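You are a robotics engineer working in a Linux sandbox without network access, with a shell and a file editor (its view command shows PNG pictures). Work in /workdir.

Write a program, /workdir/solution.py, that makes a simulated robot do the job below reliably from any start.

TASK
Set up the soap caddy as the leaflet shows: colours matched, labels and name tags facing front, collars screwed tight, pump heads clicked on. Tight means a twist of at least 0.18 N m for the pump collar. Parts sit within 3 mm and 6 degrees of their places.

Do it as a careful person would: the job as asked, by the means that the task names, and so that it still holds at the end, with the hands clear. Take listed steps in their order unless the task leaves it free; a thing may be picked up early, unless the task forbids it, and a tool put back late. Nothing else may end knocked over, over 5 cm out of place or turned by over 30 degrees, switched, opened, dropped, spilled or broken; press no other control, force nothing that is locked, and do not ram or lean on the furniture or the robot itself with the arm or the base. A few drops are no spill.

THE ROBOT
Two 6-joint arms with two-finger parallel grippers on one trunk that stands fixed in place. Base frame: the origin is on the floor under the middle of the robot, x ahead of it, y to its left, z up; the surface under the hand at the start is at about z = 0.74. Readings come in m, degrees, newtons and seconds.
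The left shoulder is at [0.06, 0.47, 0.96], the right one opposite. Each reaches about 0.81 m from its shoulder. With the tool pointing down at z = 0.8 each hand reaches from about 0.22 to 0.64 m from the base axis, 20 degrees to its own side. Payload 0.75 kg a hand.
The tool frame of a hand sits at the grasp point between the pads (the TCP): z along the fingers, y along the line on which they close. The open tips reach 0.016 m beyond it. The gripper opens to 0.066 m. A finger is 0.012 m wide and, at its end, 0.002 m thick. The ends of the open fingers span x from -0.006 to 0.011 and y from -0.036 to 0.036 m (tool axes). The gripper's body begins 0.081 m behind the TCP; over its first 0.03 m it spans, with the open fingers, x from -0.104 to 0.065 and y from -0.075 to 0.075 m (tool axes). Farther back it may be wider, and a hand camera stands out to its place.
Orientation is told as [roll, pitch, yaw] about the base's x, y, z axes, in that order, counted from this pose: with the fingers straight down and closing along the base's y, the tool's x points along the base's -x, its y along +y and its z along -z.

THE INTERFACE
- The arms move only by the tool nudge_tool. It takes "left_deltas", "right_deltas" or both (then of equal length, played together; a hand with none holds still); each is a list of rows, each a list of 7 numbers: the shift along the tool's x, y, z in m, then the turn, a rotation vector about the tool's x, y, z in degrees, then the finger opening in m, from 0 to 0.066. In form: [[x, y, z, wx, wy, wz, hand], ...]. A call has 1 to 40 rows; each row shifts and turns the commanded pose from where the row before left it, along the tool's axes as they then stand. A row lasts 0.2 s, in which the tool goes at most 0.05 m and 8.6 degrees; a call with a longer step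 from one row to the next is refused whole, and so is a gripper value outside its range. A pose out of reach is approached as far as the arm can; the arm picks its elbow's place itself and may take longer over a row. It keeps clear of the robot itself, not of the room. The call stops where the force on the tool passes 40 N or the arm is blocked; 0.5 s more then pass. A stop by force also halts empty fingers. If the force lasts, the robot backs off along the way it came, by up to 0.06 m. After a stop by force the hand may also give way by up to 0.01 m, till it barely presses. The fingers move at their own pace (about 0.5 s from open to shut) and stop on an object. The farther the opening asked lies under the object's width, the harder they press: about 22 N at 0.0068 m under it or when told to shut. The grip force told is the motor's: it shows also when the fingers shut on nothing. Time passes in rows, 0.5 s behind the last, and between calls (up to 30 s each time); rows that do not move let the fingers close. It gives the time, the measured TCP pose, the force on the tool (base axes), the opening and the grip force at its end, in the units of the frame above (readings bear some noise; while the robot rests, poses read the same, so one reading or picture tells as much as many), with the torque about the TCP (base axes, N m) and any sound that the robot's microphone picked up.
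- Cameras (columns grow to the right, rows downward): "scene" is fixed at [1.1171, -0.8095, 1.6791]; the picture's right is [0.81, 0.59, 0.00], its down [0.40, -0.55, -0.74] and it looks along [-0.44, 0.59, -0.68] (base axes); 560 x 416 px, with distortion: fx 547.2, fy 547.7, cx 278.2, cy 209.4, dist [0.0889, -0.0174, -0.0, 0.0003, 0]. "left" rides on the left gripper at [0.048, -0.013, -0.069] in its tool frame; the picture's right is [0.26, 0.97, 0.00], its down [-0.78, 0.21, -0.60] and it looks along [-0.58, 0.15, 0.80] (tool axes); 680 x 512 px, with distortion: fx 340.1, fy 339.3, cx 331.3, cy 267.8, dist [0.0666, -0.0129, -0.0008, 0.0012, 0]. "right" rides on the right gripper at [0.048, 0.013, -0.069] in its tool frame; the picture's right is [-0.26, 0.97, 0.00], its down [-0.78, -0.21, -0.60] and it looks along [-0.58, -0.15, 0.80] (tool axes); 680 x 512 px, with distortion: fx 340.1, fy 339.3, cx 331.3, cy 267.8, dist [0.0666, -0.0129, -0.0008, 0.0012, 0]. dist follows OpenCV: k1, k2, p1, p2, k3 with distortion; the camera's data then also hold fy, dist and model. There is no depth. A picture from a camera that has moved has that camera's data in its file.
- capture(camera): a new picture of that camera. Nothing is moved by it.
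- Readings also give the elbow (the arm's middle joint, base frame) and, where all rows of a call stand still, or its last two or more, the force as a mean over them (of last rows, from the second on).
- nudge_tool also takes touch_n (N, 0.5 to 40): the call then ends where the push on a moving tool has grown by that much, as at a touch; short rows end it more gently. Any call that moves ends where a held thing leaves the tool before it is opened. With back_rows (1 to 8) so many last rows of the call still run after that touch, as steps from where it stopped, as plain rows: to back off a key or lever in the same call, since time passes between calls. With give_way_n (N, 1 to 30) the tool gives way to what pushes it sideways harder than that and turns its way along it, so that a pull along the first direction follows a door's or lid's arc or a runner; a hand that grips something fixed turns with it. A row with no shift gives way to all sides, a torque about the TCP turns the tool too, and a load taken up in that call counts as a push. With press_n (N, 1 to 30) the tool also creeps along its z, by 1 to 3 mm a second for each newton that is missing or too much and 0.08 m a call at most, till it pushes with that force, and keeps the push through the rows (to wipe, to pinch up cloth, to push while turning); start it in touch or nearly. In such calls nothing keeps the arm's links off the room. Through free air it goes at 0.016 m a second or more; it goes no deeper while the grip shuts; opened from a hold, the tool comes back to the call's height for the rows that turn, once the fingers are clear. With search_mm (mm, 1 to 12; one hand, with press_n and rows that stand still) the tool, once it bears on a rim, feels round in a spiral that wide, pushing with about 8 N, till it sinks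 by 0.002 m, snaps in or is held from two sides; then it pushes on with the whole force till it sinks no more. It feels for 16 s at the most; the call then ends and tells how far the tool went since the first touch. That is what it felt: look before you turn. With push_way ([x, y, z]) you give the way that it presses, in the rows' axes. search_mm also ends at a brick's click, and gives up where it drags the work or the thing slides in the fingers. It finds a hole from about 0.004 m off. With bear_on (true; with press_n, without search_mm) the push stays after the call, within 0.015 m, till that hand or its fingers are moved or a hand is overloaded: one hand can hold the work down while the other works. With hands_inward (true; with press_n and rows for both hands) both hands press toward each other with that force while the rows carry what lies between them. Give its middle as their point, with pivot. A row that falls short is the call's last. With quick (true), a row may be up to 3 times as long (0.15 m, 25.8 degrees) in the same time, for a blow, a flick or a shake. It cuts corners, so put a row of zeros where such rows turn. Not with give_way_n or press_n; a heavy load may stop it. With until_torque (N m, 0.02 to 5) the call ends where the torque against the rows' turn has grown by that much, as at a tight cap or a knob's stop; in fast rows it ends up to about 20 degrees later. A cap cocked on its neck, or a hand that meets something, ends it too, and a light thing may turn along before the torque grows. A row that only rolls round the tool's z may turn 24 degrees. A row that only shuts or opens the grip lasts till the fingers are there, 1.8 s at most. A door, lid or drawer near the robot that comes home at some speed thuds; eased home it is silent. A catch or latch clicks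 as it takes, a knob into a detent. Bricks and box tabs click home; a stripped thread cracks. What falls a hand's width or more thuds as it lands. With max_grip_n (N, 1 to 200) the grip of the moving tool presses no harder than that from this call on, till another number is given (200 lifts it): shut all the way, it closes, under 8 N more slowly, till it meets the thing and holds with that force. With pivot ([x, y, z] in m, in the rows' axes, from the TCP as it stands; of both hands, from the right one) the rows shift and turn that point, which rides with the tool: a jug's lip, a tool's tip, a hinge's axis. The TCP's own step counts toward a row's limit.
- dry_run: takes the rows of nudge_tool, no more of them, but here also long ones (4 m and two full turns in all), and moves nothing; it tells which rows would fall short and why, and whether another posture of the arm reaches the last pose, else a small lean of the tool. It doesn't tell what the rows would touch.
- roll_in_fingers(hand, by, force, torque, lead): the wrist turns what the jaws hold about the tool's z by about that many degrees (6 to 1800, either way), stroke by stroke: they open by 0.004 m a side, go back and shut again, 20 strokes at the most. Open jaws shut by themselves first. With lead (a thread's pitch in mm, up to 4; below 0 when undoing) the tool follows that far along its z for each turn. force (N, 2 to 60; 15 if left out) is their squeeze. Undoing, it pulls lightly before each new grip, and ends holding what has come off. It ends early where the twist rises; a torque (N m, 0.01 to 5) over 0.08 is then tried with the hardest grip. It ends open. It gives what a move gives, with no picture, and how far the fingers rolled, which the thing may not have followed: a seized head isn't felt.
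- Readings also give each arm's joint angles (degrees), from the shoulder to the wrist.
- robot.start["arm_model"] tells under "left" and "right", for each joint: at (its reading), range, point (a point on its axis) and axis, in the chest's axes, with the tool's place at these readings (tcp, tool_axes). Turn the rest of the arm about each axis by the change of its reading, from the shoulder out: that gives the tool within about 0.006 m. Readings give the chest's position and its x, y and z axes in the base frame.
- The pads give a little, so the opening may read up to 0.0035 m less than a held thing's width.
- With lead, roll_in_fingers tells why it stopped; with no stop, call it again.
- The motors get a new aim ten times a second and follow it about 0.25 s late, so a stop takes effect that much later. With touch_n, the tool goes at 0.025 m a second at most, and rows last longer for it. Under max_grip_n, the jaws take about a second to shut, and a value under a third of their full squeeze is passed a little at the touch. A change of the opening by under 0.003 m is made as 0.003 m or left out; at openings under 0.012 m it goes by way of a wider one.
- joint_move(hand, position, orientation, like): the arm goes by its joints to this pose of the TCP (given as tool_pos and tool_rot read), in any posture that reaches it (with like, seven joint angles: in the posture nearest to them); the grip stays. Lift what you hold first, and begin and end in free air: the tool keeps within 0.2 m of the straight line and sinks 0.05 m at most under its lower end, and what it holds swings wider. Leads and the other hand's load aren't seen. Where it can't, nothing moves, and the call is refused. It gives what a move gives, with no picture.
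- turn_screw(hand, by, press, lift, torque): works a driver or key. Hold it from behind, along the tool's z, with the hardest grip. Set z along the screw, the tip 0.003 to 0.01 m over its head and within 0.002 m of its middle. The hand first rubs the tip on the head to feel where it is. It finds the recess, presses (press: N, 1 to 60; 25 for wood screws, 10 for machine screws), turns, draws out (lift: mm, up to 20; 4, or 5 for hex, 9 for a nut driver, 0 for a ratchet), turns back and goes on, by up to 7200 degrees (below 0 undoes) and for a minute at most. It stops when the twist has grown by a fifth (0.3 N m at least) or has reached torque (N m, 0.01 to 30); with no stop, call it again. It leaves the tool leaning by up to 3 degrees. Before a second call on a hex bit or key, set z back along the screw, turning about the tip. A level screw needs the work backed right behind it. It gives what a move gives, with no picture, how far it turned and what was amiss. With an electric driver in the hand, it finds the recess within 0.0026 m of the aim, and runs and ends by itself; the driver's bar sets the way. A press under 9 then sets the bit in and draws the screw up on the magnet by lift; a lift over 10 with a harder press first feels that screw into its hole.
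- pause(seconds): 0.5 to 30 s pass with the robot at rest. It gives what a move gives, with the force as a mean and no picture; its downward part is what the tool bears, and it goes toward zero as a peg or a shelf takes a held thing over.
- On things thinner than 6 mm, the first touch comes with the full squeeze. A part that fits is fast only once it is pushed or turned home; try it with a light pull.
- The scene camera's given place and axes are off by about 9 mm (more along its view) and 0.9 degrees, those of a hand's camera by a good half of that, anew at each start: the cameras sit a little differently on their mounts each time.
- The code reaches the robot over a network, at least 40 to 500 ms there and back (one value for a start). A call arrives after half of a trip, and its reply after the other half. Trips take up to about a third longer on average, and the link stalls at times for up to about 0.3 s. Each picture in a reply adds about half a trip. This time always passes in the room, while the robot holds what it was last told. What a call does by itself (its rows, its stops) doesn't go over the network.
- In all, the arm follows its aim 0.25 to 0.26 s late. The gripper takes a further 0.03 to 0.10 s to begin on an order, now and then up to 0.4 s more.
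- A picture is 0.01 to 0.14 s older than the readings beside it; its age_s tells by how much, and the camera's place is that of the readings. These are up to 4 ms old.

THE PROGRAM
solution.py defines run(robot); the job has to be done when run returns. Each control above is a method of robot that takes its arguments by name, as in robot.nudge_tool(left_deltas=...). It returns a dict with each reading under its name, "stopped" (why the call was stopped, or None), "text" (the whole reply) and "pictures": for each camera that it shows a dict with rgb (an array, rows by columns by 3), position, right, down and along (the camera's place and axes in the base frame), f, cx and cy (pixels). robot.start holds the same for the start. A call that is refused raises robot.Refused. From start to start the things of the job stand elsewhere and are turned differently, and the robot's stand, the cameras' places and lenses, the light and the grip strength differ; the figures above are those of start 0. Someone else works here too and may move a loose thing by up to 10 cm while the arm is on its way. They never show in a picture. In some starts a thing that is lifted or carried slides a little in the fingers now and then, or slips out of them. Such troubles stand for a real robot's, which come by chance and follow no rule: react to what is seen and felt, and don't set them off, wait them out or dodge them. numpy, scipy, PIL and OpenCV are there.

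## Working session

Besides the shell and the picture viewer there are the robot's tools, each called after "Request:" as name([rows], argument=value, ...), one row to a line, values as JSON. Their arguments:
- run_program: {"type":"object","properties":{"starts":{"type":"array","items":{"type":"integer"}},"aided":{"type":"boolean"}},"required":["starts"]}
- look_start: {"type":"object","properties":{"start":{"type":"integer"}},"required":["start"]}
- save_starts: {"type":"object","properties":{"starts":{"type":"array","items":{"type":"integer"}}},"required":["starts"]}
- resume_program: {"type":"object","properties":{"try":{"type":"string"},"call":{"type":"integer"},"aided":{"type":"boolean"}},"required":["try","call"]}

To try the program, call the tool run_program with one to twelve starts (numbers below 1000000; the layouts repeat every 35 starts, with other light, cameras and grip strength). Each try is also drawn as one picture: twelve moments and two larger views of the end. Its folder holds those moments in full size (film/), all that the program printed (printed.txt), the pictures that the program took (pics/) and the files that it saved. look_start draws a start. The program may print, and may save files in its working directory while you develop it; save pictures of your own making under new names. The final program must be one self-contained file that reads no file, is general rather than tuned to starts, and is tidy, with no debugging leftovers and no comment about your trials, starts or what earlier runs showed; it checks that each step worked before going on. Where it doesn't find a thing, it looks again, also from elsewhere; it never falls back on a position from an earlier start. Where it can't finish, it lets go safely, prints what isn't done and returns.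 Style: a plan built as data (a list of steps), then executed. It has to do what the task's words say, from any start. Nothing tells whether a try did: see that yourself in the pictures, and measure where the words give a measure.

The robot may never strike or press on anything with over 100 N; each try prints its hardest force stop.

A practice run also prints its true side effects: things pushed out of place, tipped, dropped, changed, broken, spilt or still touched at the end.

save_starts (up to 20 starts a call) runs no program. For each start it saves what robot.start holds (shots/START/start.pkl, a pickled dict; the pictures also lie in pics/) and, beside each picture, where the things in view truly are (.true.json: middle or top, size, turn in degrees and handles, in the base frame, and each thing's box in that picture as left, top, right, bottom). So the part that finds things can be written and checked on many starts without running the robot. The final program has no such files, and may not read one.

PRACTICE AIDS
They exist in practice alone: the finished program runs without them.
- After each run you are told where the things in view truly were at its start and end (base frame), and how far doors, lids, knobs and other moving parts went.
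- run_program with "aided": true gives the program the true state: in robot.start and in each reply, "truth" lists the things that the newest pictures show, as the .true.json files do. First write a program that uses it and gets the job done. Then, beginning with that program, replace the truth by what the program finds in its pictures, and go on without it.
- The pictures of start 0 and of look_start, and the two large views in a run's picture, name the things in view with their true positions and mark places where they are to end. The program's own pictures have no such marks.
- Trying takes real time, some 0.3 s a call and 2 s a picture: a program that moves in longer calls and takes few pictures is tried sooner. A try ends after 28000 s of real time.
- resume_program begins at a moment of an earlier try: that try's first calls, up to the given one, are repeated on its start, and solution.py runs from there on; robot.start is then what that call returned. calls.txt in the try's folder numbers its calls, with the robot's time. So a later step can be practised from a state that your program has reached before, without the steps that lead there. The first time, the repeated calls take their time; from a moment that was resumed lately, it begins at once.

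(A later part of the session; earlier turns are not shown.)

```bash
cd /workdir; wc -l dev/*.py; cat dev/j_holds.py
```

```text
   179 dev/a_geo.py
   144 dev/b_pic.py
   231 dev/c_belief.py
   168 dev/d_kin.py
    75 dev/e_parts.py
   238 dev/f_arm.py
   119 dev/g_room.py
   142 dev/h_cell.py
   170 dev/i_find.py
   226 dev/j_holds.py
   387 dev/k_hands.py
   265 dev/m_job.py
    11 dev/w_run.py
   117 dev/x_dbg.py
  2472 total


# ---------------------------------------------------------------------- choosing an arm and a hold

ALL_ROUND, WEAK_COST = range(0, 360, 15), 3.0
Grip = namedtuple("Grip", "point azimuths width depth is_weak", defaults=(False,))
GRIPS = {
    "pocket": [Grip((0, y, CADDY_TOP), ALL_ROUND, 0.0, 19) for y in (-7, 0, 7)],
    "head top": [Grip((0, 0, 21), ALL_ROUND, 0.0, -1)],
    "tag": [Grip((0, 0, 30), (0, 180), 44.0, 4), Grip((0, 0, 30), (90, 270), 4.2, 4)],
    "bottle": [Grip((0, 0, 112.5), ALL_ROUND, 23.4, 3)],
    "pump": [Grip((0, 0, 122), ALL_ROUND, 13.2, 4)],
    "collar": [Grip((0, 0, 9), ALL_ROUND, 31.0, 4)],
    "clip": [Grip((0, 0, 8), (0, 180), 21.8, 3),
             Grip((-1.5, 0, 8), [a + b for a in (0, 180) for b in (-45, -32, -20, 20, 32, 45)], 25.5, 4, True)],
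    "head": [Grip((0, 0, 9), [a + b for a in (0, 180) for b in range(-45, 46, 15)], 23.6, 4)],
}
HOVER, APPROACH, RELAY_COST, PASS_COST = 35.0, 60.0, 2.0, 3.5
STROKE_STEP, STROKE_OPENING, CADDY_GYRATION = 5, 42.0, 68.0
Hold = namedtuple("Hold", "tool point width opening cost is_weak", defaults=(False,))
Leg = namedtuple("Leg", "arm hold site cost passes", defaults=((),))


class Site(namedtuple("Site", "base seat way")):
    """A thing's pose on a base (or in the world), and the straight way by which it leaves, in its own axes."""

    @property
    def frame(self):
        return self.base.frame @ self.seat if self.base else self.seat


def hold_at(point, axes, width, depth, cost, is_weak=False):
    """A hold in a thing's frame: the point between the pads lies at a depth behind the fingers' tips."""
    return Hold(pose(point - axes @ (FINGERTIP - depth * UP), axes), np.array(point), width,
                min(width + 18, 60) if width else 0, cost + WEAK_COST * is_weak, is_weak)


HOLDS = {kind: [hold_at(point, leaning(lean, azimuth, camera_up), width, depth,
                        (lean / (35 if kind == "bottle" and not camera_up else 60)) ** 2, is_weak)
                for point, azimuths, width, depth, is_weak in grips
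                for azimuth, lean, camera_up in itertools.product(azimuths, range(0, 73, 6), (False, True))]
         for kind, grips in GRIPS.items()}
PASSING_HOLDS = [hold_at((0, 0, 18) - axes[:, 2] * (0, 14, 10), axes, 4.2, 4, 0)
                 for axes in (leaning(lean, 90, False) for lean in range(90, 271, 30))]


def hold_costs(arm, room, holds, sites, checked=True):
    """What it costs an arm to have a thing at each site with each hold; endless where it can't.
    A weak hold will do on open ground only. The hand may graze the margin round its balls at a price."""
    stops = np.array([[site.frame, site.frame @ pose(site.way), raised(site.frame, HOVER)] for site in sites])
    joints, costs = arm.solve(stops[:, None] @ np.array([hold.tool for hold in holds])[:, None])
    twist = np.ptp(joints, axis=2).max(-1)
    costs = np.where(twist < 1.2, costs.max(-1) + 0.5 * twist ** 2, np.inf) + [hold.cost for hold in holds]
    costs[np.ix_([site.base is not None for site in sites], [hold.is_weak for hold in holds])] = np.inf
    openings = np.array([hold.opening for hold in holds])
    for opening in set(openings) if checked else ():
        pairs = np.argwhere(np.isfinite(costs) & (openings == opening))
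        for batch in np.array_split(pairs, len(pairs) // 500 + 1) if len(pairs) else ():
            balls = arm.balls(joints[tuple(batch.T)][:, :2].reshape(-1, 6), opening)
            links, hand = [room.gaps(part, enough).reshape(-1, 2).min(1)
                           for part, enough in zip(np.split(balls, [LINK_BALLS], axis=1), (12.0, 0.5))]
            costs[tuple(batch.T)] += np.where(np.minimum(links, hand + 1.3) < 0, np.inf,
                                              0.03 * (12 - links) ** 2 + (0.5 - hand) ** 2)
    return costs


def usable(holds, costs, most):
    """The holds that can be used and their costs; of those that differ in azimuth alone, the cheapest few."""
    counts, picks = Counter(), []
    for k in np.argsort(costs)[:np.isfinite(costs).sum()]:
        sort = (holds[k].width, *holds[k].tool[2, :3].round(2))
        counts[sort] += 1
        picks += [k] * (counts[sort] <= most)
    return [holds[k] for k in picks], costs[picks]


def best_legs(choices, room, sites, checked=True):
    """For each site the cheapest leg, out of choices of an arm, its holds and what they cost elsewhere."""
    legs = [Leg(None, None, site, np.inf) for site in sites]
    for arm, holds, elsewhere in choices:
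        if holds:
            for k, costs in enumerate(hold_costs(arm, room, holds, sites, checked) + elsewhere):
                if costs.min() < legs[k].cost:
                    legs[k] = Leg(arm, holds[costs.argmin()], sites[k], costs.min())
    return legs


def plan_carry(arms, room, holds, source, goals, rests):
    """The first leg of the best way from the source to one of the goals, directly or by one of the rests
    where the thing can be put down and taken anew. Its cost is endless if there is no way."""
    fetch = [(arm, holds, hold_costs(arm, room, holds, [source])[0]) for arm in arms]
    direct = best_legs([(arm, *usable(holds, costs, 24)) for arm, _, costs in fetch], room, goals)
    best = min(direct, key=lambda leg: leg.cost)
    if best.cost < RELAY_COST + 2:
        return best
    fetch = [(arm, *usable(holds, costs, 2)) for arm, _, costs in fetch]
    bring = [(arm, *usable(holds, hold_costs(arm, room, holds, goals[:1])[0], 2)) for arm in arms]
    rests = rests()
    hopes = [sum(leg.cost for leg in legs) + RELAY_COST
             for legs in zip(best_legs(fetch, room, rests, False), best_legs(bring, room, rests, False))] if rests else []
    order = [k for k in np.argsort(hopes) if np.isfinite(hopes[k])]
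    while order and hopes[order[0]] < best.cost - 0.3:
        sites, order = [rests[k] for k in order[:60]], order[60:]
        for first, second in zip(best_legs(fetch, room, sites), best_legs(bring, room, sites)):
            if first.cost + second.cost + RELAY_COST < best.cost:
                best = first._replace(cost=first.cost + second.cost + RELAY_COST)
    return best


def easiest(arms, room, kind, site):
    return best_legs([(arm, HOLDS[kind], 0) for arm in arms], room, [site])[0]


def plan_passes(first, last):
    """The leg on which a tag goes from one leg's arm and hold to another's, from hand to hand in the air."""
    if not (first.arm and last.arm):
        return Leg(None, None, last.site, np.inf)

    def crowding(holds):
        ways = np.array([hold.tool[:3, 2] for hold in (first.hold, *holds, last.hold)])
        return (ways[1:] * ways[:-1]).sum(1).max()

    others = min(itertools.product(PASSING_HOLDS, repeat=1 if first.arm is last.arm else 2), key=crowding)
    return Leg(first.arm, first.hold, last.site, first.cost + last.cost + PASS_COST, (*others, last.hold))


def plan_meeting(giver, room, hold):
    """The joint angles at which an arm best offers what it has, for the other arm to take with a hold; or None."""
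    taker, chance, count = giver.other, np.random.default_rng(0), 6000
    middle = (giver.shoulder.frame[1, 3] + taker.shoulder.frame[1, 3]) / 2
    frames = np.tile(np.eye(4), (count, 1, 1))
    frames[:, :3, :3] = Rotation.from_quat(chance.normal(size=(count, 4))).as_matrix()
    frames[:, :3, 3] = chance.uniform((-30, middle - 60, 130), (60, middle + 60, 230), (count, 3))
    (giving, costs), (taking, more) = [
        arm.solve(frames[:, None] @ np.array([tool, tool @ pose(-APPROACH * UP)]))
        for arm, tool in ((giver, inverse(giver.held.local)), (taker, hold.tool))]
    costs = costs.max(1) + more.max(1) + 0.05 * ((giving[:, 0] - giver.joints) ** 2).sum(1)
    costs += 2 * (np.ptp(giving, axis=1).max(1) + np.ptp(taking, axis=1).max(1))
    for k in np.argsort(costs)[:np.isfinite(costs).sum()]:
        hands = giver.balls(giving[k], giver.hold.opening), taker.balls(taking[k], hold.opening)
        if room.gaps(np.array(hands)).min() > 20 and Room([], hands[0][0]).gaps(hands[1]).min() > 0:
            return giving[k, 0]
    return None


def free_spots(room, kind, frames):
    """Sites at those of the frames where a thing stands free, however it is turned."""
    reach = np.linalg.norm(SHAPES[kind].start[:, :2], axis=1).max()
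    skin = np.vstack([circle(radius, z)[::2] for radius in (reach, reach / 2, 0)
                      for z in np.arange(10, SHAPES[kind].start[:, 2].max() + 25, 14)])
    gaps = room.gaps(np.array([np.c_[carry(frame, skin), np.full(len(skin), 8.5)] for frame in frames]))
    return [Site(None, frame @ upright(0, 0, 0, yaw), 25 * UP) for frame, gap in zip(frames, gaps) if gap > 0
            for yaw in range(0, 360, 30)]


def plan_stroke(arms, room, centre):
    """The arm and the tool poses, STROKE_STEP apart, for the longest easy clockwise turn of a collar."""
    best, count = (0, None, None), 360 // STROKE_STEP
    for arm, lean, camera_up in itertools.product(arms, range(0, 61, 6), (False, True)):
        tools = np.array([pose(centre + 8 * UP - axes @ (FINGERTIP - 4 * UP), axes) for axes in (
            leaning(lean, -STROKE_STEP * k, camera_up) for k in range(count))])
        joints, costs = arm.solve(tools)
        costs = np.maximum(costs, arm.solve(raised(tools, HOVER))[1])
        able = np.isfinite(costs)
        if able.any():
            costs[able] += np.where(room.gaps(arm.balls(joints[able], STROKE_OPENING), enough=2.0) > 0, 0, np.inf)
        costs[np.abs(joints - np.roll(joints, 1, axis=0)).max(1) > 0.3] = np.inf
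        for first in np.flatnonzero(np.isfinite(costs)):
            span = (first + np.arange(count // 2 + 1)) % count
            span = span[np.isfinite(costs[span].cumsum())]
            worth = (len(span) - 1) / (1 + 0.5 * costs[span].mean() + (lean / 60) ** 2)
            if worth > best[0]:
                best = (worth, arm, pose(-centre) @ tools[span])
    return best[1:]


def pocket_holds():
    """The holds in which shut fingers fit into a pocket, each with how far they may go from there toward
    its walls at -x and -y, and toward those at +x and +y."""
    blades = np.vstack([np.linspace(*solid, 60).reshape(-1, 3) for solid in fingers(0, [BLADE]).solids])
    holds = []
    for hold in HOLDS["pocket"]:
        inside = carry(hold.tool, blades)
        inside = inside[inside[:, 2] < CADDY_TOP, :2]
        if np.abs(inside).max() < POCKET_HALF - 2.5 and tilt_of(hold.tool) > 131:
            holds.append((hold, -POCKET_HALF - inside.min(0), POCKET_HALF - inside.max(0)))
    return holds


def pulls_toward(caddy, target):
    """Pulls at the caddy's pockets: how far off the target each leaves it, the pocket and the pull in the
    caddy's axes, the walls that the fingers bear on, and the caddy's pose after it."""
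    wanted = step_between(np.eye(4), inverse(caddy.frame) @ target)[[0, 1, 5]] * [1, 1, CADDY_GYRATION]
    for pocket in np.array([(POCKET_X, y) for y in (-PITCH, 0, PITCH)]):
        walls = np.zeros(2)
        for _ in range(3):
            x, y = pocket + POCKET_HALF * walls
            effect = np.linalg.pinv([[1, 0, -y / CADDY_GYRATION], [0, 1, x / CADDY_GYRATION]])
            pull = np.linalg.lstsq(effect, wanted, rcond=None)[0]
            walls = np.sign(pull) * (np.abs(unit(pull)) > 0.4)
        for share in (1, 0.75, 0.55, 0.4, 0.25):
            step = share * effect @ pull
            end = caddy.frame @ upright(*step[:2], 0, np.degrees(step[2] / CADDY_GYRATION))
            if abs(step[2]) < 0.35 * CADDY_GYRATION:
                yield size(wanted - step), pocket, share * pull, walls, upright(*end[:2, 3], 0, yaw_of(end))


def plan_pull(arms, room, caddy, target):
    """The best pull of the caddy toward a pose: its leg, the fingers' way to the pocket's wall, the pull
    from there, and the caddy's pose after it."""
    rim = skin_of("caddy", np.eye(4), 4.0)
    rim, holds, best = rim[np.abs(rim[:, 2] - 8) < 2], pocket_holds(), (np.inf,)

    def clearance(frame):
        return room.gaps(np.c_[carry(frame, rim), np.zeros(len(rim))][None])[0]

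    for left_over, pocket, pull, walls, end in sorted(pulls_toward(caddy, target), key=lambda option: option[0]):
        if left_over < best[0] and clearance(end) > min(2, clearance(caddy.frame)):
            site = Site(caddy, upright(*pocket, 0), np.r_[pull + 12 * walls, 0])
            leg = best_legs([(arm, [hold for hold, _, _ in holds], 0) for arm in arms], room, [site])[0]
            if left_over + 2 * leg.cost < best[0]:
                slack = next(np.where(walls > 0, high, low) * abs(walls) for hold, low, high in holds if hold is leg.hold)
                best = (left_over + 2 * leg.cost, leg, np.r_[slack, 0], np.r_[pull, 0], end)
    if not np.isfinite(best[0]):
        raise Trouble("the caddy is out of reach")
    return best[1:]
```

```bash
cd /workdir; cat dev/m_job.py dev/w_run.py
```

```text
# ---------------------------------------------------------------------- the job

ROUND_PARTS = ("pump", "collar")
CADDY_SPOTS = [upright(x, y, 0) for x, ys in ((-43, (-37, -18, 0, 18, 37)), (-15, (-30, 0, 30)), (15, (0,))) for y in ys]
DEAR, UNDOABLE = 10.0, 100.0
ALLOWED_SHIFT, ALLOWED_TURN = 2.0, 3.5


class Job(Hands):
    """Where each part belongs, and getting it there."""

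    def places(self, kind, colour, any_way_round=False):
        """The sites at which a part of a kind is in its place at the station of a colour."""
        fit = FITS[kind]
        base, = self.all(fit.base, None if fit.base == "caddy" else colour)
        station = pose((0, PITCH * (COLOURS.index(colour) - 1) * (base is self.caddy), 0))
        return [Site(base, station @ upright(*fit.seat, yaw), (fit.entry + 12) * fit.way)
                for yaw in (range(0, 360, 30) if kind in ROUND_PARTS or any_way_round else [0])]

    def occupant(self, kind, colour):
        place = self.places(kind, colour)[0]
        return next((thing for thing in self.all(kind) if thing.parent is place.base and not thing.lost
                     and size(thing.local[:3, 3] - place.seat[:3, 3]) < 16), None)

    def part_for(self, kind, colour):
        """The part for a station: the one of its colour, or one that is there, in a hand or still loose."""
        held = [arm.held for arm in self.arms.values() if arm.held and arm.held.kind == kind]
        loose = sorted((thing for thing in self.all(kind) if thing.parent is None), key=lambda thing: thing.frame[1, 3])
        return next(filter(None, [*self.all(kind, colour), self.occupant(kind, colour), *held, *loose]))

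    def rests(self, thing, room):
        """Where a thing can be put down on its way: in the empty places of its kind, or on free ground."""
        sites = [site for colour in COLOURS if thing.kind in ("tag", "bottle", "pump", "clip") and colour != thing.colour
                 and not self.occupant(thing.kind, colour) for site in self.places(thing.kind, colour, thing.kind == "clip")]
        return sites + ([] if thing.kind in ("tag", "pump") else self.free_ground(thing, room))

    def free_ground(self, thing, room):
        middle = self.stand.frame[1, 3]
        return free_spots(room, thing.kind, spots(range(-80, 181, 20), middle + np.arange(-200, 201, 20)))

    def first_leg(self, thing, goals):
        """How best to begin bringing a thing to a goal. A tag may go from hand to hand, another part be fetched nearer."""
        arms, room = self.arms.values(), self.room(without=[thing])
        source = Site(thing.parent, thing.local, FITS[thing.kind].lift * UP)

        def plan(start, ends):
            return plan_carry(arms, room, HOLDS[thing.kind], start, ends, lambda: self.rests(thing, room))

        legs = [plan(source, goals)]
        if thing.kind == "tag":
            legs.append(plan_passes(*[easiest(arms, room, "tag", site) for site in (source, goals[0])]))
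        elif thing.kind != "pump" and legs[0].cost > DEAR:
            handy = free_spots(room, thing.kind, spots((0, 20, 40), np.sign(thing.frame[1, 3]) * np.arange(250, 341, 30)))
            if handy:
                nearer = plan(source, [site for site in handy if site.frame[0, 0] > 0.99])
                legs.append(nearer._replace(cost=nearer.cost + RELAY_COST + plan(nearer.site, goals).cost))
        return min(legs, key=lambda leg: leg.cost)

    def leg_in_hand(self, arm, goals):
        """The best way on for a thing that is in a hand already: to a goal, else to a rest."""
        thing, room = arm.held, self.room()
        hold = arm.hold._replace(tool=inverse(thing.local))
        leg = min(best_legs([(arm, [hold], 0)], room, goals), key=lambda leg: leg.cost)
        if leg.arm is None and thing.kind == "tag":
            return plan_passes(Leg(arm, hold, None, 0), easiest(self.arms.values(), room, "tag", goals[0]))
        return leg if leg.arm else min(best_legs([(arm, [hold], 0)], room, self.rests(thing, room)) + [leg],
                                       key=lambda leg: leg.cost)

    def deposit(self, arm, site):
        """Leave the held thing at a site."""
        thing = arm.held
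        thing.next_site = site
        if site.base is None:
            return self.set_down(arm, site)
        self.insert(arm, site.base, site.seat)
        rests_higher = thing.kind in ("collar", "head") and not thing.is_fast
        height = max(self.way_out(thing, site.base, site.seat), 0) if rests_higher else 0
        self.leave_in(arm, site.base, raised(site.seat, height))

    def bring(self, thing, goals):
        """Bring a thing to one of the goals, by way of rests or of the other hand if need be."""
        for _ in range(5):
            holder = next((arm for arm in self.arms.values() if arm.held is thing), None)
            leg = self.leg_in_hand(holder, goals) if holder else self.first_leg(thing, goals)
            if leg.arm is None:
                break
            arm = leg.arm
            print('==', thing, desc(leg, thing), leg.site.frame[:3, 3], 'passes', len(leg.passes))
            if not holder:
                self.take(arm, thing, leg.hold)
            for hold in leg.passes:
                self.hand_over(arm, hold)
                arm = arm.other
            self.deposit(arm, leg.site)
            if any(leg.site is goal for goal in goals):
                return
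        raise Trouble(f"the {thing} cannot be brought to its place")

    def rehearse(self, carries, spot, later):
        """What it would cost to do carries with the caddy at a spot; what can wait counts for a tenth."""
        kept, total = self.belief.keep(), 0.0
        self.caddy.local = spot
        for carry_now, weight in [*zip(carries, itertools.repeat(1.0)), *zip(later, itertools.repeat(0.1))]:
            thing, goals = self.part_for(*carry_now), self.places(*carry_now)
            total += weight * min(self.first_leg(thing, goals).cost, UNDOABLE)
            thing.put(goals[0].base, goals[0].seat, spread(0, 0))
        self.belief.restore(kept)
        return total

    def find_parts(self):
        """Find every part; the tags' holders are under the tags."""
        for arm in self.arms.values():
            arm.relax()
        self.find_lost()
        for holder, tag in zip(self.all("holder"), self.all("tag")):
            holder.local, holder.lost = tag.frame.copy(), False

    def clear_way(self, colour):
        """If a bottle keeps the hands from a tag, stand that bottle behind the tray."""
        tag, = self.all("tag", colour)
        bottle = min(self.all("bottle"), key=lambda bottle: size((bottle.frame - tag.frame)[:2, 3]))
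        source = Site(None, tag.frame, FITS["tag"].lift * UP)
        hindered, free = [easiest(self.arms.values(), self.room(without=gone), "tag", source).cost
                          for gone in ([tag], [tag, bottle])]
        if hindered > free + 0.7 or any(arm.held is bottle for arm in self.arms.values()):
            sites = free_spots(self.room(without=[bottle]), "bottle", spots([-170], range(-400, -279, 30)))
            self.bring(bottle, [site for site in sites if site.frame[0, 0] > 0.99])

    def arrange_caddy(self, carries, later=()):
        """Draw the caddy to where the arms can best do the carries, unless it stands well enough."""
        costs = [self.rehearse(carries, spot, later) for spot in CADDY_SPOTS]
        target = CADDY_SPOTS[np.argmin(costs)]
        print('   spots', np.array(costs))
        for _ in range(7):
            miss, cost = step_between(self.caddy.frame, target), self.rehearse(carries, self.caddy.frame, later)
            print('   caddy miss', mm(miss), round(cost, 1))
            if size(miss[:2]) + 100 * abs(miss[5]) < 4 or (abs(np.degrees(miss[5])) < 3 and cost < 1.15 * min(costs) + 2):
                return
            self.drag(target)
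        raise Trouble("the caddy does not come to where it is needed")

    def put(self, kind, colour):
        """Put a part in its place at the station of a colour."""
        thing, goals = self.part_for(kind, colour), self.places(kind, colour)
        if thing is self.occupant(kind, colour):
            return
        if kind == "tag" and not thing.parent and self.first_leg(thing, goals).arm is None:
            self.arrange_caddy([(kind, colour)])
        self.bring(thing, goals)

    def fasten(self, kind, colour):
        """Screw a collar tight or click a head on, unless that is done."""
        self.put(kind, colour)
        thing = self.occupant(kind, colour)
        if not thing.is_fast:
            self.tighten(thing) if kind == "collar" else self.click(thing)

    def check(self, kind, colour):
        """Look afresh at a part that sits loosely: put it back if it has gone, and straighten it if it has shifted."""
        self.fasten(kind, colour) if kind == "head" else self.put(kind, colour)
        thing, place = self.occupant(kind, colour), self.places(kind, colour)[0]
        thing.loosen(SEATED_DOUBTS[kind])
        self.locate(thing)
        miss = step_between(place.frame, thing.frame)
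        print('   check', thing, mm(miss), err(self, thing), yaws(self, None))
        if size(miss[:3]) > ALLOWED_SHIFT or abs(np.degrees(miss[5])) > ALLOWED_TURN:
            if thing is self.occupant(kind, colour):
                self.straighten(thing, place)
            raise Trouble(f"the {thing} does not sit as it should")

    def note_drop(self, thing):
        """A thing has slipped out: it is likely to be where it came from or was going, or else straight below."""
        x, y = thing.frame[:2, 3]
        sites = [site for site in (thing.last_site, thing.next_site) if site and size(site.frame[:2, 3] - (x, y)) < 15]
        base, seat, _ = sites[0] if sites else (None, upright(x, y, ground(x, y), yaw_of(thing.frame)), None)
        thing.put(base, seat, spread(3, (1, 1, 5)))
        thing.missed = DOUBTFUL

    def recover(self):
        """After trouble: note what has dropped, open empty fingers and draw the hands back."""
        for arm in self.arms.values():
            if arm.held and arm.width < 0.4 * arm.hold.width:
                self.note_drop(arm.held)
                arm.held = None
            if arm.held:
                arm.held.put(arm.tool, inverse(arm.hold.tool), sliding(3, 3) + spread(0.3, 1))
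            arm.relax()
            if not arm.held and not arm.opening and arm.width > 1:
                arm.grip(min(arm.width + 16, OPEN))
            arm.back_out()

    def attempt(self, step):
        """Do a step, with further tries after trouble. Returns None, or what went wrong in the end."""
        trouble = None
        for thing in self.things:
            thing.is_faint = False
        for _ in range(5):
            try:
                if trouble:
                    self.recover()
                if step.action not in (Job.find_parts, Job.withdraw):
                    self.review()
                return step.action(self, *step.arguments)
            except (Trouble, self.robot.Refused) as error:
                trouble = str(error)
                print('TROUBLE', step.text, ':', trouble, self.robot.calls)
            except NotFound as error:
                return str(error)
            except (ArithmeticError, LookupError, TypeError, ValueError, AttributeError) as error:
                trouble = repr(error)
                print('TROUBLE CRASH', step.text, traceback.format_exc())
        return trouble

    def withdraw(self):
        """Put what is still held back where it was taken, or else on free ground; then take the hands away."""
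        self.recover()
        for arm in self.arms.values():
            if arm.held:
                thing, room = arm.held, self.room()
                choice = [(arm, [arm.hold._replace(tool=inverse(thing.local))], 0)]
                back, *others = best_legs(choice, room, [thing.last_site, *self.free_ground(thing, room)])
                self.set_down(arm, min([back] if back.arm else others, key=lambda leg: leg.cost).site)
        for arm in self.arms.values():
            self.park(arm)

    def work(self, plan):
        """Go through the steps. After one that fails the hands let go, and stop if the rest depends on it."""
        for number, step in enumerate(plan):
            trouble = self.attempt(step)
            if trouble:
                say(f"Could not {step.text}: {trouble}.")
                if self.attempt(PLAN[-1]) or step.action in (Job.find_parts, Job.put, Job.fasten):
                    say("Not done:", "; ".join(later.text for later in plan[number:]))
                    return


Step = namedtuple("Step", "text action arguments")
CARRIES = {kind: [(kind, colour) for colour in COLOURS[::way]]
           for kind, way in (("tag", -1), ("bottle", -1), ("pump", 1), ("collar", 1), ("clip", -1), ("head", 1))}
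AFTER_TAGS = [each for kind in CARRIES if kind != "tag" for each in CARRIES[kind]]


def steps_for(kind, *actions):
    """For each station in turn, a step for each of the texts, actions and kinds of parts."""
    return [Step(text.format(colour), action, (*(other or [kind]), colour))
            for _, colour in CARRIES[kind] for text, action, *other in actions]


PLAN = [
    Step("find the parts", Job.find_parts, ()),
    *[Step(f"clear the way to the {colour} tag", Job.clear_way, (colour,)) for colour in COLOURS],
    Step("draw the caddy within reach for the tags", Job.arrange_caddy, (CARRIES["tag"], AFTER_TAGS)),
    *steps_for("tag", ("put the {} name tag into its slot", Job.put)),
    Step("draw the caddy within reach for the rest", Job.arrange_caddy, (AFTER_TAGS,)),
    *steps_for("bottle", ("stand the {} bottle in its pocket", Job.put)),
    *steps_for("pump", ("put a pump into the {} bottle", Job.put)),
    *steps_for("collar", ("put a collar on the {} bottle", Job.put), ("screw the {} bottle's collar tight", Job.fasten)),
    *steps_for("clip", ("slide the {} lock clip on", Job.put)),
    *steps_for("head", ("see that the {} lock clip sits right", Job.check, "clip"),
               ("click a head onto the {} bottle", Job.fasten)),
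    *steps_for("head", ("see that the {} bottle's head faces front", Job.check)),
    Step("take the hands away", Job.withdraw, ()),
]


def run(robot):
    kit = find_kit(robot.start["pictures"]["scene"])
    for camera in ("scene", "left", "right"):
        if kit is None:
            kit = find_kit(robot.capture(camera=camera)["pictures"][camera])
    if kit is None:
        say("Nothing is done: the trays with the parts were not found.")
    else:
        Job(robot, kit).work(PLAN)
```

```bash
cd /workdir; cat dev/k_hands.py
```

```text
# ---------------------------------------------------------------------- taking things and putting them

def sliding(shift, turn):
    """The doubt, in the tool's axes, of a thing that may have slid between the pads."""
    return spread((shift, 0.1 * shift, shift), (0.3 * turn, turn, 0.3 * turn))


Fit = namedtuple("Fit", "base seat way entry enough lift sight corner lean", defaults=(None, None))
FITS = {
    "tag": Fit("caddy", (SLOT_X, 0, 20), UP, 14, 3, 28, 10, (2, 22), (3, 8)),
    "bottle": Fit("caddy", (POCKET_X, 0, 8), UP, 26, 4, 40, 25, (23, 23), (7, 7)),
    "pump": Fit("bottle", (0, 0, 7.5), UP, 111.5, 4, 125, 45),
    "collar": Fit("bottle", (0, 0, 115.7), UP, 35, 9, 25, 0),
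    "clip": Fit("bottle", (0, 0, 123.8), np.array([1.0, 0, 0]), 18, 3, 40, 6),
    "head": Fit("bottle", (0, 0, 136.9), UP, 13.6, 9.6, 25, 0),
}
COLLAR_HOME, THREAD_PITCH, FIRM_TWIST = 107.8, 3.175, 0.23
SEATED_DOUBTS = {"tag": flat(0.3, 0.5), "bottle": flat(0.3, 0.5), "pump": spread((1, 1, 0.2), (0.7, 0.7, 0)),
                 "collar": spread((0.3, 0.3, 1.5), (2, 2, 0)), "clip": flat(1.5, 4),
                 "head": spread((0.3, 0.3, 1), (0.5, 0.5, 4))}
LEAN_IN = [(-3, -4, 4, 1), (-3, -4, -2.5, 1), (3.5, -4, -4, 1), (2.5, 3.5, -4.5, 1), (1.5, 2.5, -11, 0.2)]


class Hands(Finder):
    """What the arms do with any kind of thing."""

    def sighted(self, arm, thing, is_sure=False):
        """Look at a thing; a faint match will do if there is little doubt that it is there."""
        if self.look(arm).get(thing, 0) < (0.3 if is_sure or thing.is_faint else 0.5):
            thing.missed = DOUBTFUL
            raise Trouble(f"the {thing} is not where it was")

    def grasp(self, arm, thing, hold, way):
        """Come to a thing from a way off, in the world's axes, and shut the fingers on it."""
        arm.opening = hold.opening
        self.travel(arm, arm.solve(pose(way) @ thing.frame @ hold.tool)[0], [arm.solve(thing.frame @ hold.tool)[0]])
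        self.sighted(arm, thing)
        arm.line(pose(12 * unit(way)) @ thing.frame @ hold.tool)
        self.sighted(arm, thing, is_sure=True)
        arm.reach(thing.frame @ hold.tool, 1.2)
        self.look(arm)
        arm.grip(0)
        if abs(arm.width + 1 - hold.width) > 2.5:
            thing.missed = DOUBTFUL
            raise Trouble(f"the fingers did not get a proper hold of the {thing}")
        if not arm.other.held:
            thing.last_site = Site(thing.parent, thing.local, FITS[thing.kind].lift * UP)
        thing.attach(arm.tool)
        arm.held, arm.hold = thing, hold
        self.centre_in_fingers(arm)
        arm.hold = hold._replace(tool=inverse(thing.local))

    def take(self, arm, thing, hold):
        """Grip a thing and lift it out of where it stands."""
        self.grasp(arm, thing, hold, HOVER * UP)
        start = arm.frame
        arm.free_spot = carry(raised(start, FITS[thing.kind].lift), FINGERTIP)
        arm.line(raised(start, 12), pace=6, free=False)
        arm.line(raised(start, FITS[thing.kind].lift), pace=15, free=False)
        self.see_held(arm)

    def hand_over(self, giver, hold):
        """Pass what an arm holds to the other arm."""
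        thing, joints = giver.held, plan_meeting(giver, self.room(), hold)
        if joints is None:
            raise Trouble(f"the {thing} cannot be passed from hand to hand")
        self.travel(giver, joints)
        self.see_held(giver)
        thing.loosen(sliding(2, 2), giver.hold.point)
        self.grasp(giver.other, thing, hold, -APPROACH * (thing.frame @ hold.tool)[:3, 2])
        print('      passed', state(giver), state(giver.other))
        giver.held, giver.free_spot = None, carry(giver.frame, FINGERTIP - APPROACH * UP)
        giver.grip(giver.hold.opening)
        giver.back_out()
        self.see_held(giver.other)

    def centre_in_fingers(self, arm):
        """Shut fingers have the thing midway between them, and square to their pads."""
        thing, point = arm.held, carry(arm.held.local, arm.hold.point)
        aslant = np.degrees(thing.local[1, 2])
        thing.loosen(spread((0.5, 0.5 + abs(point[1]), 0.5), (1 + abs(aslant), 1, 3)), arm.hold.point)
        rows = thing.rows_against(arm.tool, carry(thing.frame, arm.hold.point))
        self.belief.measure(np.array([rows[1], np.cross(thing.local[:3, 2], (0, 1, 0)) @ rows[3:]]),
                            -np.array([point[1], thing.local[1, 2]]), np.diag([0.2, 0.01]) ** 2)

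    def see_held(self, arm, watchers=()):
        """Measure anew how a thing sits in the fingers, where it may have slid. The farther it would have
        to have slid, the better the pictures have to match."""
        thing, shots = arm.held, [self.shot(each) for each in (*watchers, arm)]
        for shot in shots:
            self.fit(shot, [other for other in self.things if other is not thing])
        kept, fits, points = self.belief.keep(), [], np.array([(0, 0, 0), arm.hold.point])
        for start, shift, turn in ((None, 0.5, 0.7), (None, 4, 5), (None, 8, 15), (inverse(arm.hold.tool), 1.5, 2)):
            self.belief.restore(kept)
            if start is not None:
                thing.put(arm.tool, start, spread(0.4, 0.5))
            before = carry(thing.local, points)
            thing.loosen(sliding(shift, turn), arm.hold.point)
            for shot in shots:
                self.fit_together(shot, [thing], 0.0)
            outlines = [outline for outline in (shot.outline(thing) for shot in shots) if len(outline) >= 12]
            slid = max(map(size, carry(thing.local, points) - before))
            fits.append((np.mean([outline.match() for outline in outlines] or 0) - 0.01 * (shift + slid), self.belief.keep()))
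        match, best = max(fits, key=lambda fit: fit[0])
        self.belief.restore(best)
        dbg_held(self, arm, shots, [round(f[0], 2) for f in fits], inhand(arm))
        if match < 0.25:
            raise Trouble(f"the {thing} cannot be made out in the fingers")

    def let_go(self, arm):
        """Take the load off, open the fingers and lift them clear."""
        arm.relax()
        arm.held.attach(None)
        arm.held = None
        arm.grip(arm.hold.opening)
        arm.line(raised(arm.frame, HOVER), pace=10)

    def watch(self, worker, point, later):
        """Bring the other arm's camera to look at a point from across the worker's own line of sight.
        Returns the arms that watch now: that one, or none."""
        sight = point - (worker.shoulder.frame @ chain(later[0])[6] @ worker.camera.local)[:3, 3]
        joints = self.viewpoint(worker.other, point, 160, 25, [sight, sight * (1, 1, 0)], later, spare=45)
        path = None if joints is None else route(worker.other, self.room(worker.other), joints)
        if not path:
            return []
        worker.other.opening = OPEN
        worker.other.fly(path)
        return [worker.other]

    def tool_for(self, arm, base, seat, out, aside=(0, 0)):
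        """The tool's pose at which the held thing is a way out of its seat, and aside of it.
        A clip tips so easily between the fingers that the hand does not follow its tipping."""
        way, held = FITS[arm.held.kind].way, arm.held.local
        if arm.held.kind == "clip":
            held = pose(carry(held, arm.hold.point), arm.hold.tool[:3, :3].T) @ pose(-arm.hold.point)
        shift = out * way + aside[0] * np.cross((0, 1, 0), way) + (0, aside[1], 0)
        return base.frame @ seat @ pose(shift) @ inverse(held)

    def way_out(self, thing, base, seat):
        """How far a thing is from its seat, along the way by which it goes in."""
        return (inverse(base.frame @ seat) @ thing.frame)[:3, 3] @ FITS[thing.kind].way

    def line_up(self, arm, base, seat):
        """Bring the held thing just before its seat, and measure how the two stand to each other.
        Returns the arms that watch."""
        fit = FITS[arm.held.kind]
        joints = arm.solve(np.array([self.tool_for(arm, base, seat, out) for out in (fit.entry + 8, 0)]))[0]
        hover = arm.solve(raised(self.tool_for(arm, base, seat, fit.entry + 8), 20))[0]
        self.travel(arm, hover, joints)
        watchers = self.watch(arm, carry(base.frame @ seat, fit.entry * fit.way + fit.sight * UP), joints)
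        self.see_held(arm, watchers)
        arm.line(self.tool_for(arm, base, seat, fit.entry + 8), pace=8)
        sights = [self.look(arm)]
        print('      own', rel(arm.held, base, seat), inhand(arm), err(self, arm.held))
        for watcher in watchers:
            arm.held.loosen(sliding(1.5, 1.5) + spread(0.3, 0.7), arm.hold.point)
            sights.append(self.look(watcher))
            print('      obs', rel(arm.held, base, seat), inhand(arm), err(self, arm.held))
        if max((sight[base] for sight in sights if base in sight), default=1) < 0.25 and not base.is_faint:
            base.missed = self.caddy.missed = DOUBTFUL
            raise Trouble(f"the {base} is not where it was")
        return watchers

    def lean_in(self, arm, base, seat, attempt):
        """Dip one corner of the held thing into its opening, slide it against the walls and straighten it."""
        thing, fit = arm.held, FITS[arm.held.kind]
        options = []
        for signs in itertools.product((-1, 1), repeat=2):
            corner, tools = np.r_[np.multiply(signs, fit.corner), 0], []
            for x, y, out, lean in LEAN_IN:
                axes = spin(np.radians(lean * np.array([-signs[1] * fit.lean[1], signs[0] * fit.lean[0], 0])))
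                place = corner + np.r_[np.multiply(signs, (x, y)), fit.entry + out]
                tools.append(base.frame @ seat @ pose(place, axes) @ pose(-corner) @ inverse(thing.local))
            joints, costs = arm.solve(np.array(tools))
            gap = self.room(arm, without=[base]).gaps(arm.balls(joints), enough=8.0).min()
            options.append((costs.max() - 0.5 * gap, tools))
        options.sort(key=lambda option: option[0])
        options = [tools for cost, tools in options if cost <= options[0][0] + 1.5]
        first, *others = options[attempt % len(options)]
        arm.line(first, pace=6)
        arm.glide(*others)
        print('      lean', rel(thing, base, seat))
        if self.way_out(thing, base, seat) > fit.entry - 5:
            self.jiggle(arm, others[-1])

    def jiggle(self, arm, tool):
        """Free a thing that has stuck on its way in: bear on it, turning it to and fro as it circles a little."""
        middle = (tool @ arm.held.local)[:3, 3]
        arm.glide(*[pose(middle) @ upright(np.cos(turn), np.sin(turn), 0, 2.5 * np.sin(turn)) @ pose(-middle) @ tool
                    for turn in np.radians(range(90, 721, 90))], tool, pace=3.0)
        self.caddy.loosen(flat(0.7, 0.7))
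        print('      jiggled', mm(arm.miss(tool, arm.held.local[:3, 3])))

    def push_home(self, arm, base, seat):
        """Lower the held thing into its seat, and press lightly. Stop if it stands on something on the way."""
        thing = arm.held
        for out in np.arange(0, self.way_out(thing, base, seat) - 8, 24)[::-1]:
            arm.line(self.tool_for(arm, base, seat, out), pace=6, free=False)
            if self.way_out(thing, base, seat) > out + 10:
                return
        arm.press(self.tool_for(arm, base, seat, 0), -2.5 * UP, thing.local[:3, 3])
        if self.way_out(thing, base, seat) > 2.5:
            self.jiggle(arm, self.tool_for(arm, base, seat, -1))

    def slide_on(self, arm, base, seat):
        """Slide the held clip round the stem, but not so far that the bottle leans. Stop if a prong catches."""
        point = arm.held.local[:3, 3]
        mouth, midway, home = [raised(self.tool_for(arm, base, seat, out), 1.5) for out in (15, 7, 0.6)]
        arm.reach(mouth, 0.9, point)
        print('      mouth', rel(arm.held, base, seat))
        arm.line(midway, pace=3)
        print('      midway', rel(arm.held, base, seat))
        if size(arm.miss(midway, point)[:2]) < 3:
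            arm.reach(home, 0.9, point)
        print('      slid', rel(arm.held, base, seat), state(arm))

    def press_on(self, arm, base, seat):
        """Press the held head onto the spigot, harder and harder till it snaps or the fingers would slide."""
        head, entry = arm.held, FITS["head"].entry
        arm.reach(self.tool_for(arm, base, seat, entry + 3), 1.0, head.local[:3, 3])
        print('      reach', rel(head, base, seat))
        arm.line(self.tool_for(arm, base, seat, entry - 4), pace=4, free=False)
        print('      down', rel(head, base, seat))
        aside = np.zeros(2)
        for force in (3, 6, 9, 12):
            out = self.way_out(head, base, seat)
            if head.is_fast or (force > 6 and out > entry - 2.5):
                break
            aside -= (inverse(base.frame) @ head.frame)[:2, 3]
            arm.press(self.tool_for(arm, base, seat, max(out - 3, 0), aside), -force * UP, head.local[:3, 3])
            print('      press', force, rel(head, base, seat), state(arm), yaws(self, arm.other))
            head.is_fast = "snap" in arm.reply["text"]
        if not head.is_fast:
            arm.grip(0)
            head.is_fast = "snap" in arm.reply["text"]

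    def insert(self, arm, base, seat):
        """Put the held thing into its seat, and see that it is there."""
        thing, fit = arm.held, FITS[arm.held.kind]
        way = (base.frame @ seat)[:3, :3] @ fit.way
        for attempt in range(4):
            watchers = self.line_up(arm, base, seat)
            if fit.corner:
                self.lean_in(arm, base, seat, attempt)
            if not fit.corner or self.way_out(thing, base, seat) < fit.entry - 5:
                {"clip": self.slide_on, "head": self.press_on}.get(thing.kind, self.push_home)(arm, base, seat)
                if thing.is_fast:
                    return
                self.see_held(arm, watchers)
                print('      home', rel(thing, base, seat), state(arm), err(self, thing))
                if self.way_out(thing, base, seat) < fit.enough:
                    return
            arm.line(pose((fit.entry + 10 - self.way_out(thing, base, seat)) * way) @ arm.frame, pace=6, free=False)
        raise Trouble(f"the {thing} does not go into its place")

    def touch(self, thing, holds, way):
        """Bring shut fingers, in the best of some holds, to a way off a thing. Returns the arm and the hold."""
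        arm, hold, *_ = best_legs([(arm, holds, 0) for arm in self.arms.values()], self.room(without=[thing]),
                                  [Site(None, thing.frame, way)])[0]
        if arm is None:
            raise Trouble(f"the {thing} is out of reach")
        arm.opening = 0.0
        self.travel(arm, arm.solve(raised(thing.frame @ pose(way) @ hold.tool, 25))[0], [arm.solve(thing.frame @ hold.tool)[0]])
        self.sighted(arm, thing)
        arm.reach(thing.frame @ pose(way) @ hold.tool, 1.0)
        return arm, hold

    def click(self, head):
        """Push on the top of a head with the fingers' tips, harder and harder till it snaps or is seen to be home."""
        def is_home():
            return head.local[2, 3] < FITS["head"].seat[2] + 1.3

        head.loosen(spread((0.1, 0.1, 2), (0, 0, 3)))
        arm, hold = self.touch(head, HOLDS["head top"], 4 * UP)
        start = head.frame @ hold.tool
        arm.line(start, pace=4, free=False)
        for force in (4, 8, 12) if is_home() else (4, 8, 12, 15, 18):
            sunk = max(arm.miss(start, FINGERTIP)[2], 0)
            arm.press(raised(start, -sunk - 1), -force * UP)
            print('      click', force, mm(arm.miss(start, FINGERTIP)), state(arm))
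            head.is_fast = "snap" in arm.reply["text"]
            if head.is_fast:
                break
        arm.relax()
        arm.back_out()
        head.loosen(spread((0.1, 0.1, 3), (0, 0, 3)))
        self.sighted(arm, head)
        print('   clicked', head.is_fast, rel(head, head.parent))
        head.is_fast = head.is_fast or is_home()
        if not head.is_fast:
            raise Trouble("the head does not click on")

    def leave_in(self, arm, base, seat):
        """Let go of the held thing in its seat, and see how it sits."""
        thing = arm.held
        self.let_go(arm)
        self.caddy.loosen(flat(0.3, 0.2))
        thing.put(base, seat, SEATED_DOUBTS[thing.kind])
        self.sighted(arm, thing, is_sure=True)
        print('   seated', rel(thing, base, seat), err(self, thing), self.robot.calls, yaws(self, arm))

    def straighten(self, thing, site):
        """Take hold of a thing that sits askew, and bring it to its place without lifting it."""
        arm, hold, *_ = easiest(self.arms.values(), self.room(without=[thing]), thing.kind, site._replace(way=UP))
        if arm is None:
            raise Trouble(f"the {thing} sits askew and is out of reach")
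        print('== straighten', thing, rel(thing, site.base, site.seat))
        self.grasp(arm, thing, hold, HOVER * UP)
        is_clip = thing.kind == "clip"
        arm.reach(raised(self.tool_for(arm, site.base, site.seat, 0.6 * is_clip), is_clip), 0.9, thing.local[:3, 3])
        self.leave_in(arm, site.base, site.seat)

    def set_down(self, arm, site):
        """Stand the held thing on an open surface."""
        thing = arm.held
        self.travel(arm, arm.solve(site.frame @ pose(site.way) @ inverse(thing.local))[0])
        self.see_held(arm)
        arm.line(raised(site.frame, 6) @ inverse(thing.local), pace=6)
        arm.glide(raised(site.frame, -2.5) @ inverse(thing.local))
        place = upright(*thing.frame[:2, 3], site.frame[2, 3], yaw_of(thing.frame))
        self.let_go(arm)
        thing.put(None, place, flat(1.5, 2))
        self.sighted(arm, thing)

    def tighten(self, collar):
        """Screw a collar down stroke by stroke. Near its end the turn goes in small steps, till the twist is firm."""
        bottle = collar.parent
        arm, stroke = plan_stroke(self.arms.values(), self.room(without=[collar]), carry(bottle.frame, COLLAR_HOME * UP))
        if arm is None:
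            raise Trouble("no arm can turn the collar")
        print('   stroke', arm.side, len(stroke), 180 - tilt_of(stroke[0]))
        sinking = THREAD_PITCH * STROKE_STEP / 360

        def path(lower=0.0):
            return list(arm.solve(np.array([pose(collar.frame[:3, 3] - lower * (0.5 + k * sinking) * UP) @ tool
                                            for k, tool in enumerate(stroke)]))[0])

        arm.opening = STROKE_OPENING
        self.travel(arm, arm.solve(pose(collar.frame[:3, 3] + HOVER * UP) @ stroke[0])[0], later=path())
        self.sighted(arm, collar)
        arm.line(pose(collar.frame[:3, 3]) @ stroke[0], pace=8)
        idle, steps_left, is_tight = [], (collar.local[2, 3] - COLLAR_HOME) / sinking, False
        while not is_tight and steps_left > -60:
            self.sighted(arm, collar)
            turn, done = path(lower=1.0), 0
            arm.grip(0)
            while abs(arm.width + 1 - HOLDS["collar"][0].width) < 2.5 and done < len(turn) - 1 and not is_tight:
                count = int(np.clip(steps_left - 7, 1, len(turn) - 1 - done))
                arm.follow(turn[done + 1:done + count + 1], free=False, start=turn[done])
                done, steps_left = done + count, steps_left - count
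                is_tight = arm.twist() > FIRM_TWIST + np.clip(np.median(idle or [0.1]), 0.02, 0.1)
                idle.append(arm.twist())
            arm.relax()
            arm.grip(STROKE_OPENING)
            collar.local[2, 3] = COLLAR_HOME + max(steps_left, 0) * sinking
            if not done:
                break
            if not is_tight:
                arm.follow(path()[done::-1])
        arm.line(raised(arm.frame, HOVER), pace=10)
        collar.loosen(spread((0.1, 0.1, 2), 0))
        self.sighted(arm, collar)
        print('   tightened', is_tight, round(steps_left), np.array(idle), rel(collar, bottle), err(self, collar))
        if not is_tight or collar.local[2, 3] > COLLAR_HOME + 3:
            raise Trouble("the collar is not tight")
        collar.is_fast = True

    def drag(self, target):
        """Give the caddy one pull toward a pose, with shut fingers in a pocket."""
        caddy = self.caddy
        leg, slack, pull, end = plan_pull(self.arms.values(), self.room(without=[caddy]), caddy, target)
        arm, tool = leg.arm, leg.site.seat @ leg.hold.tool
        arm.opening = 0.0
        self.travel(arm, arm.solve(raised(caddy.frame @ tool, HOVER))[0])
        self.sighted(arm, caddy)
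        arm.line(caddy.frame @ tool, pace=10)
        arm.free_spot, caddy.missed = None, DOUBTFUL
        arm.line(caddy.frame @ pose(slack) @ tool, pace=6, free=False)
        arm.shove(caddy.frame @ pose(slack + pull) @ tool, FINGERTIP)
        arm.relax()
        back = pose(-0.6 * caddy.frame[:3, :3] @ slack) @ arm.frame
        arm.line(back, raised(back, HOVER), pace=10)
        caddy.put(None, end, flat(4 + 0.1 * size(pull), 2 + 0.06 * size(pull)))
        print('   drag', desc(leg, caddy), leg.hold.point, slack, pull, 'predicted', mm(step_between(target, caddy.frame)))
        self.locate(caddy)
```

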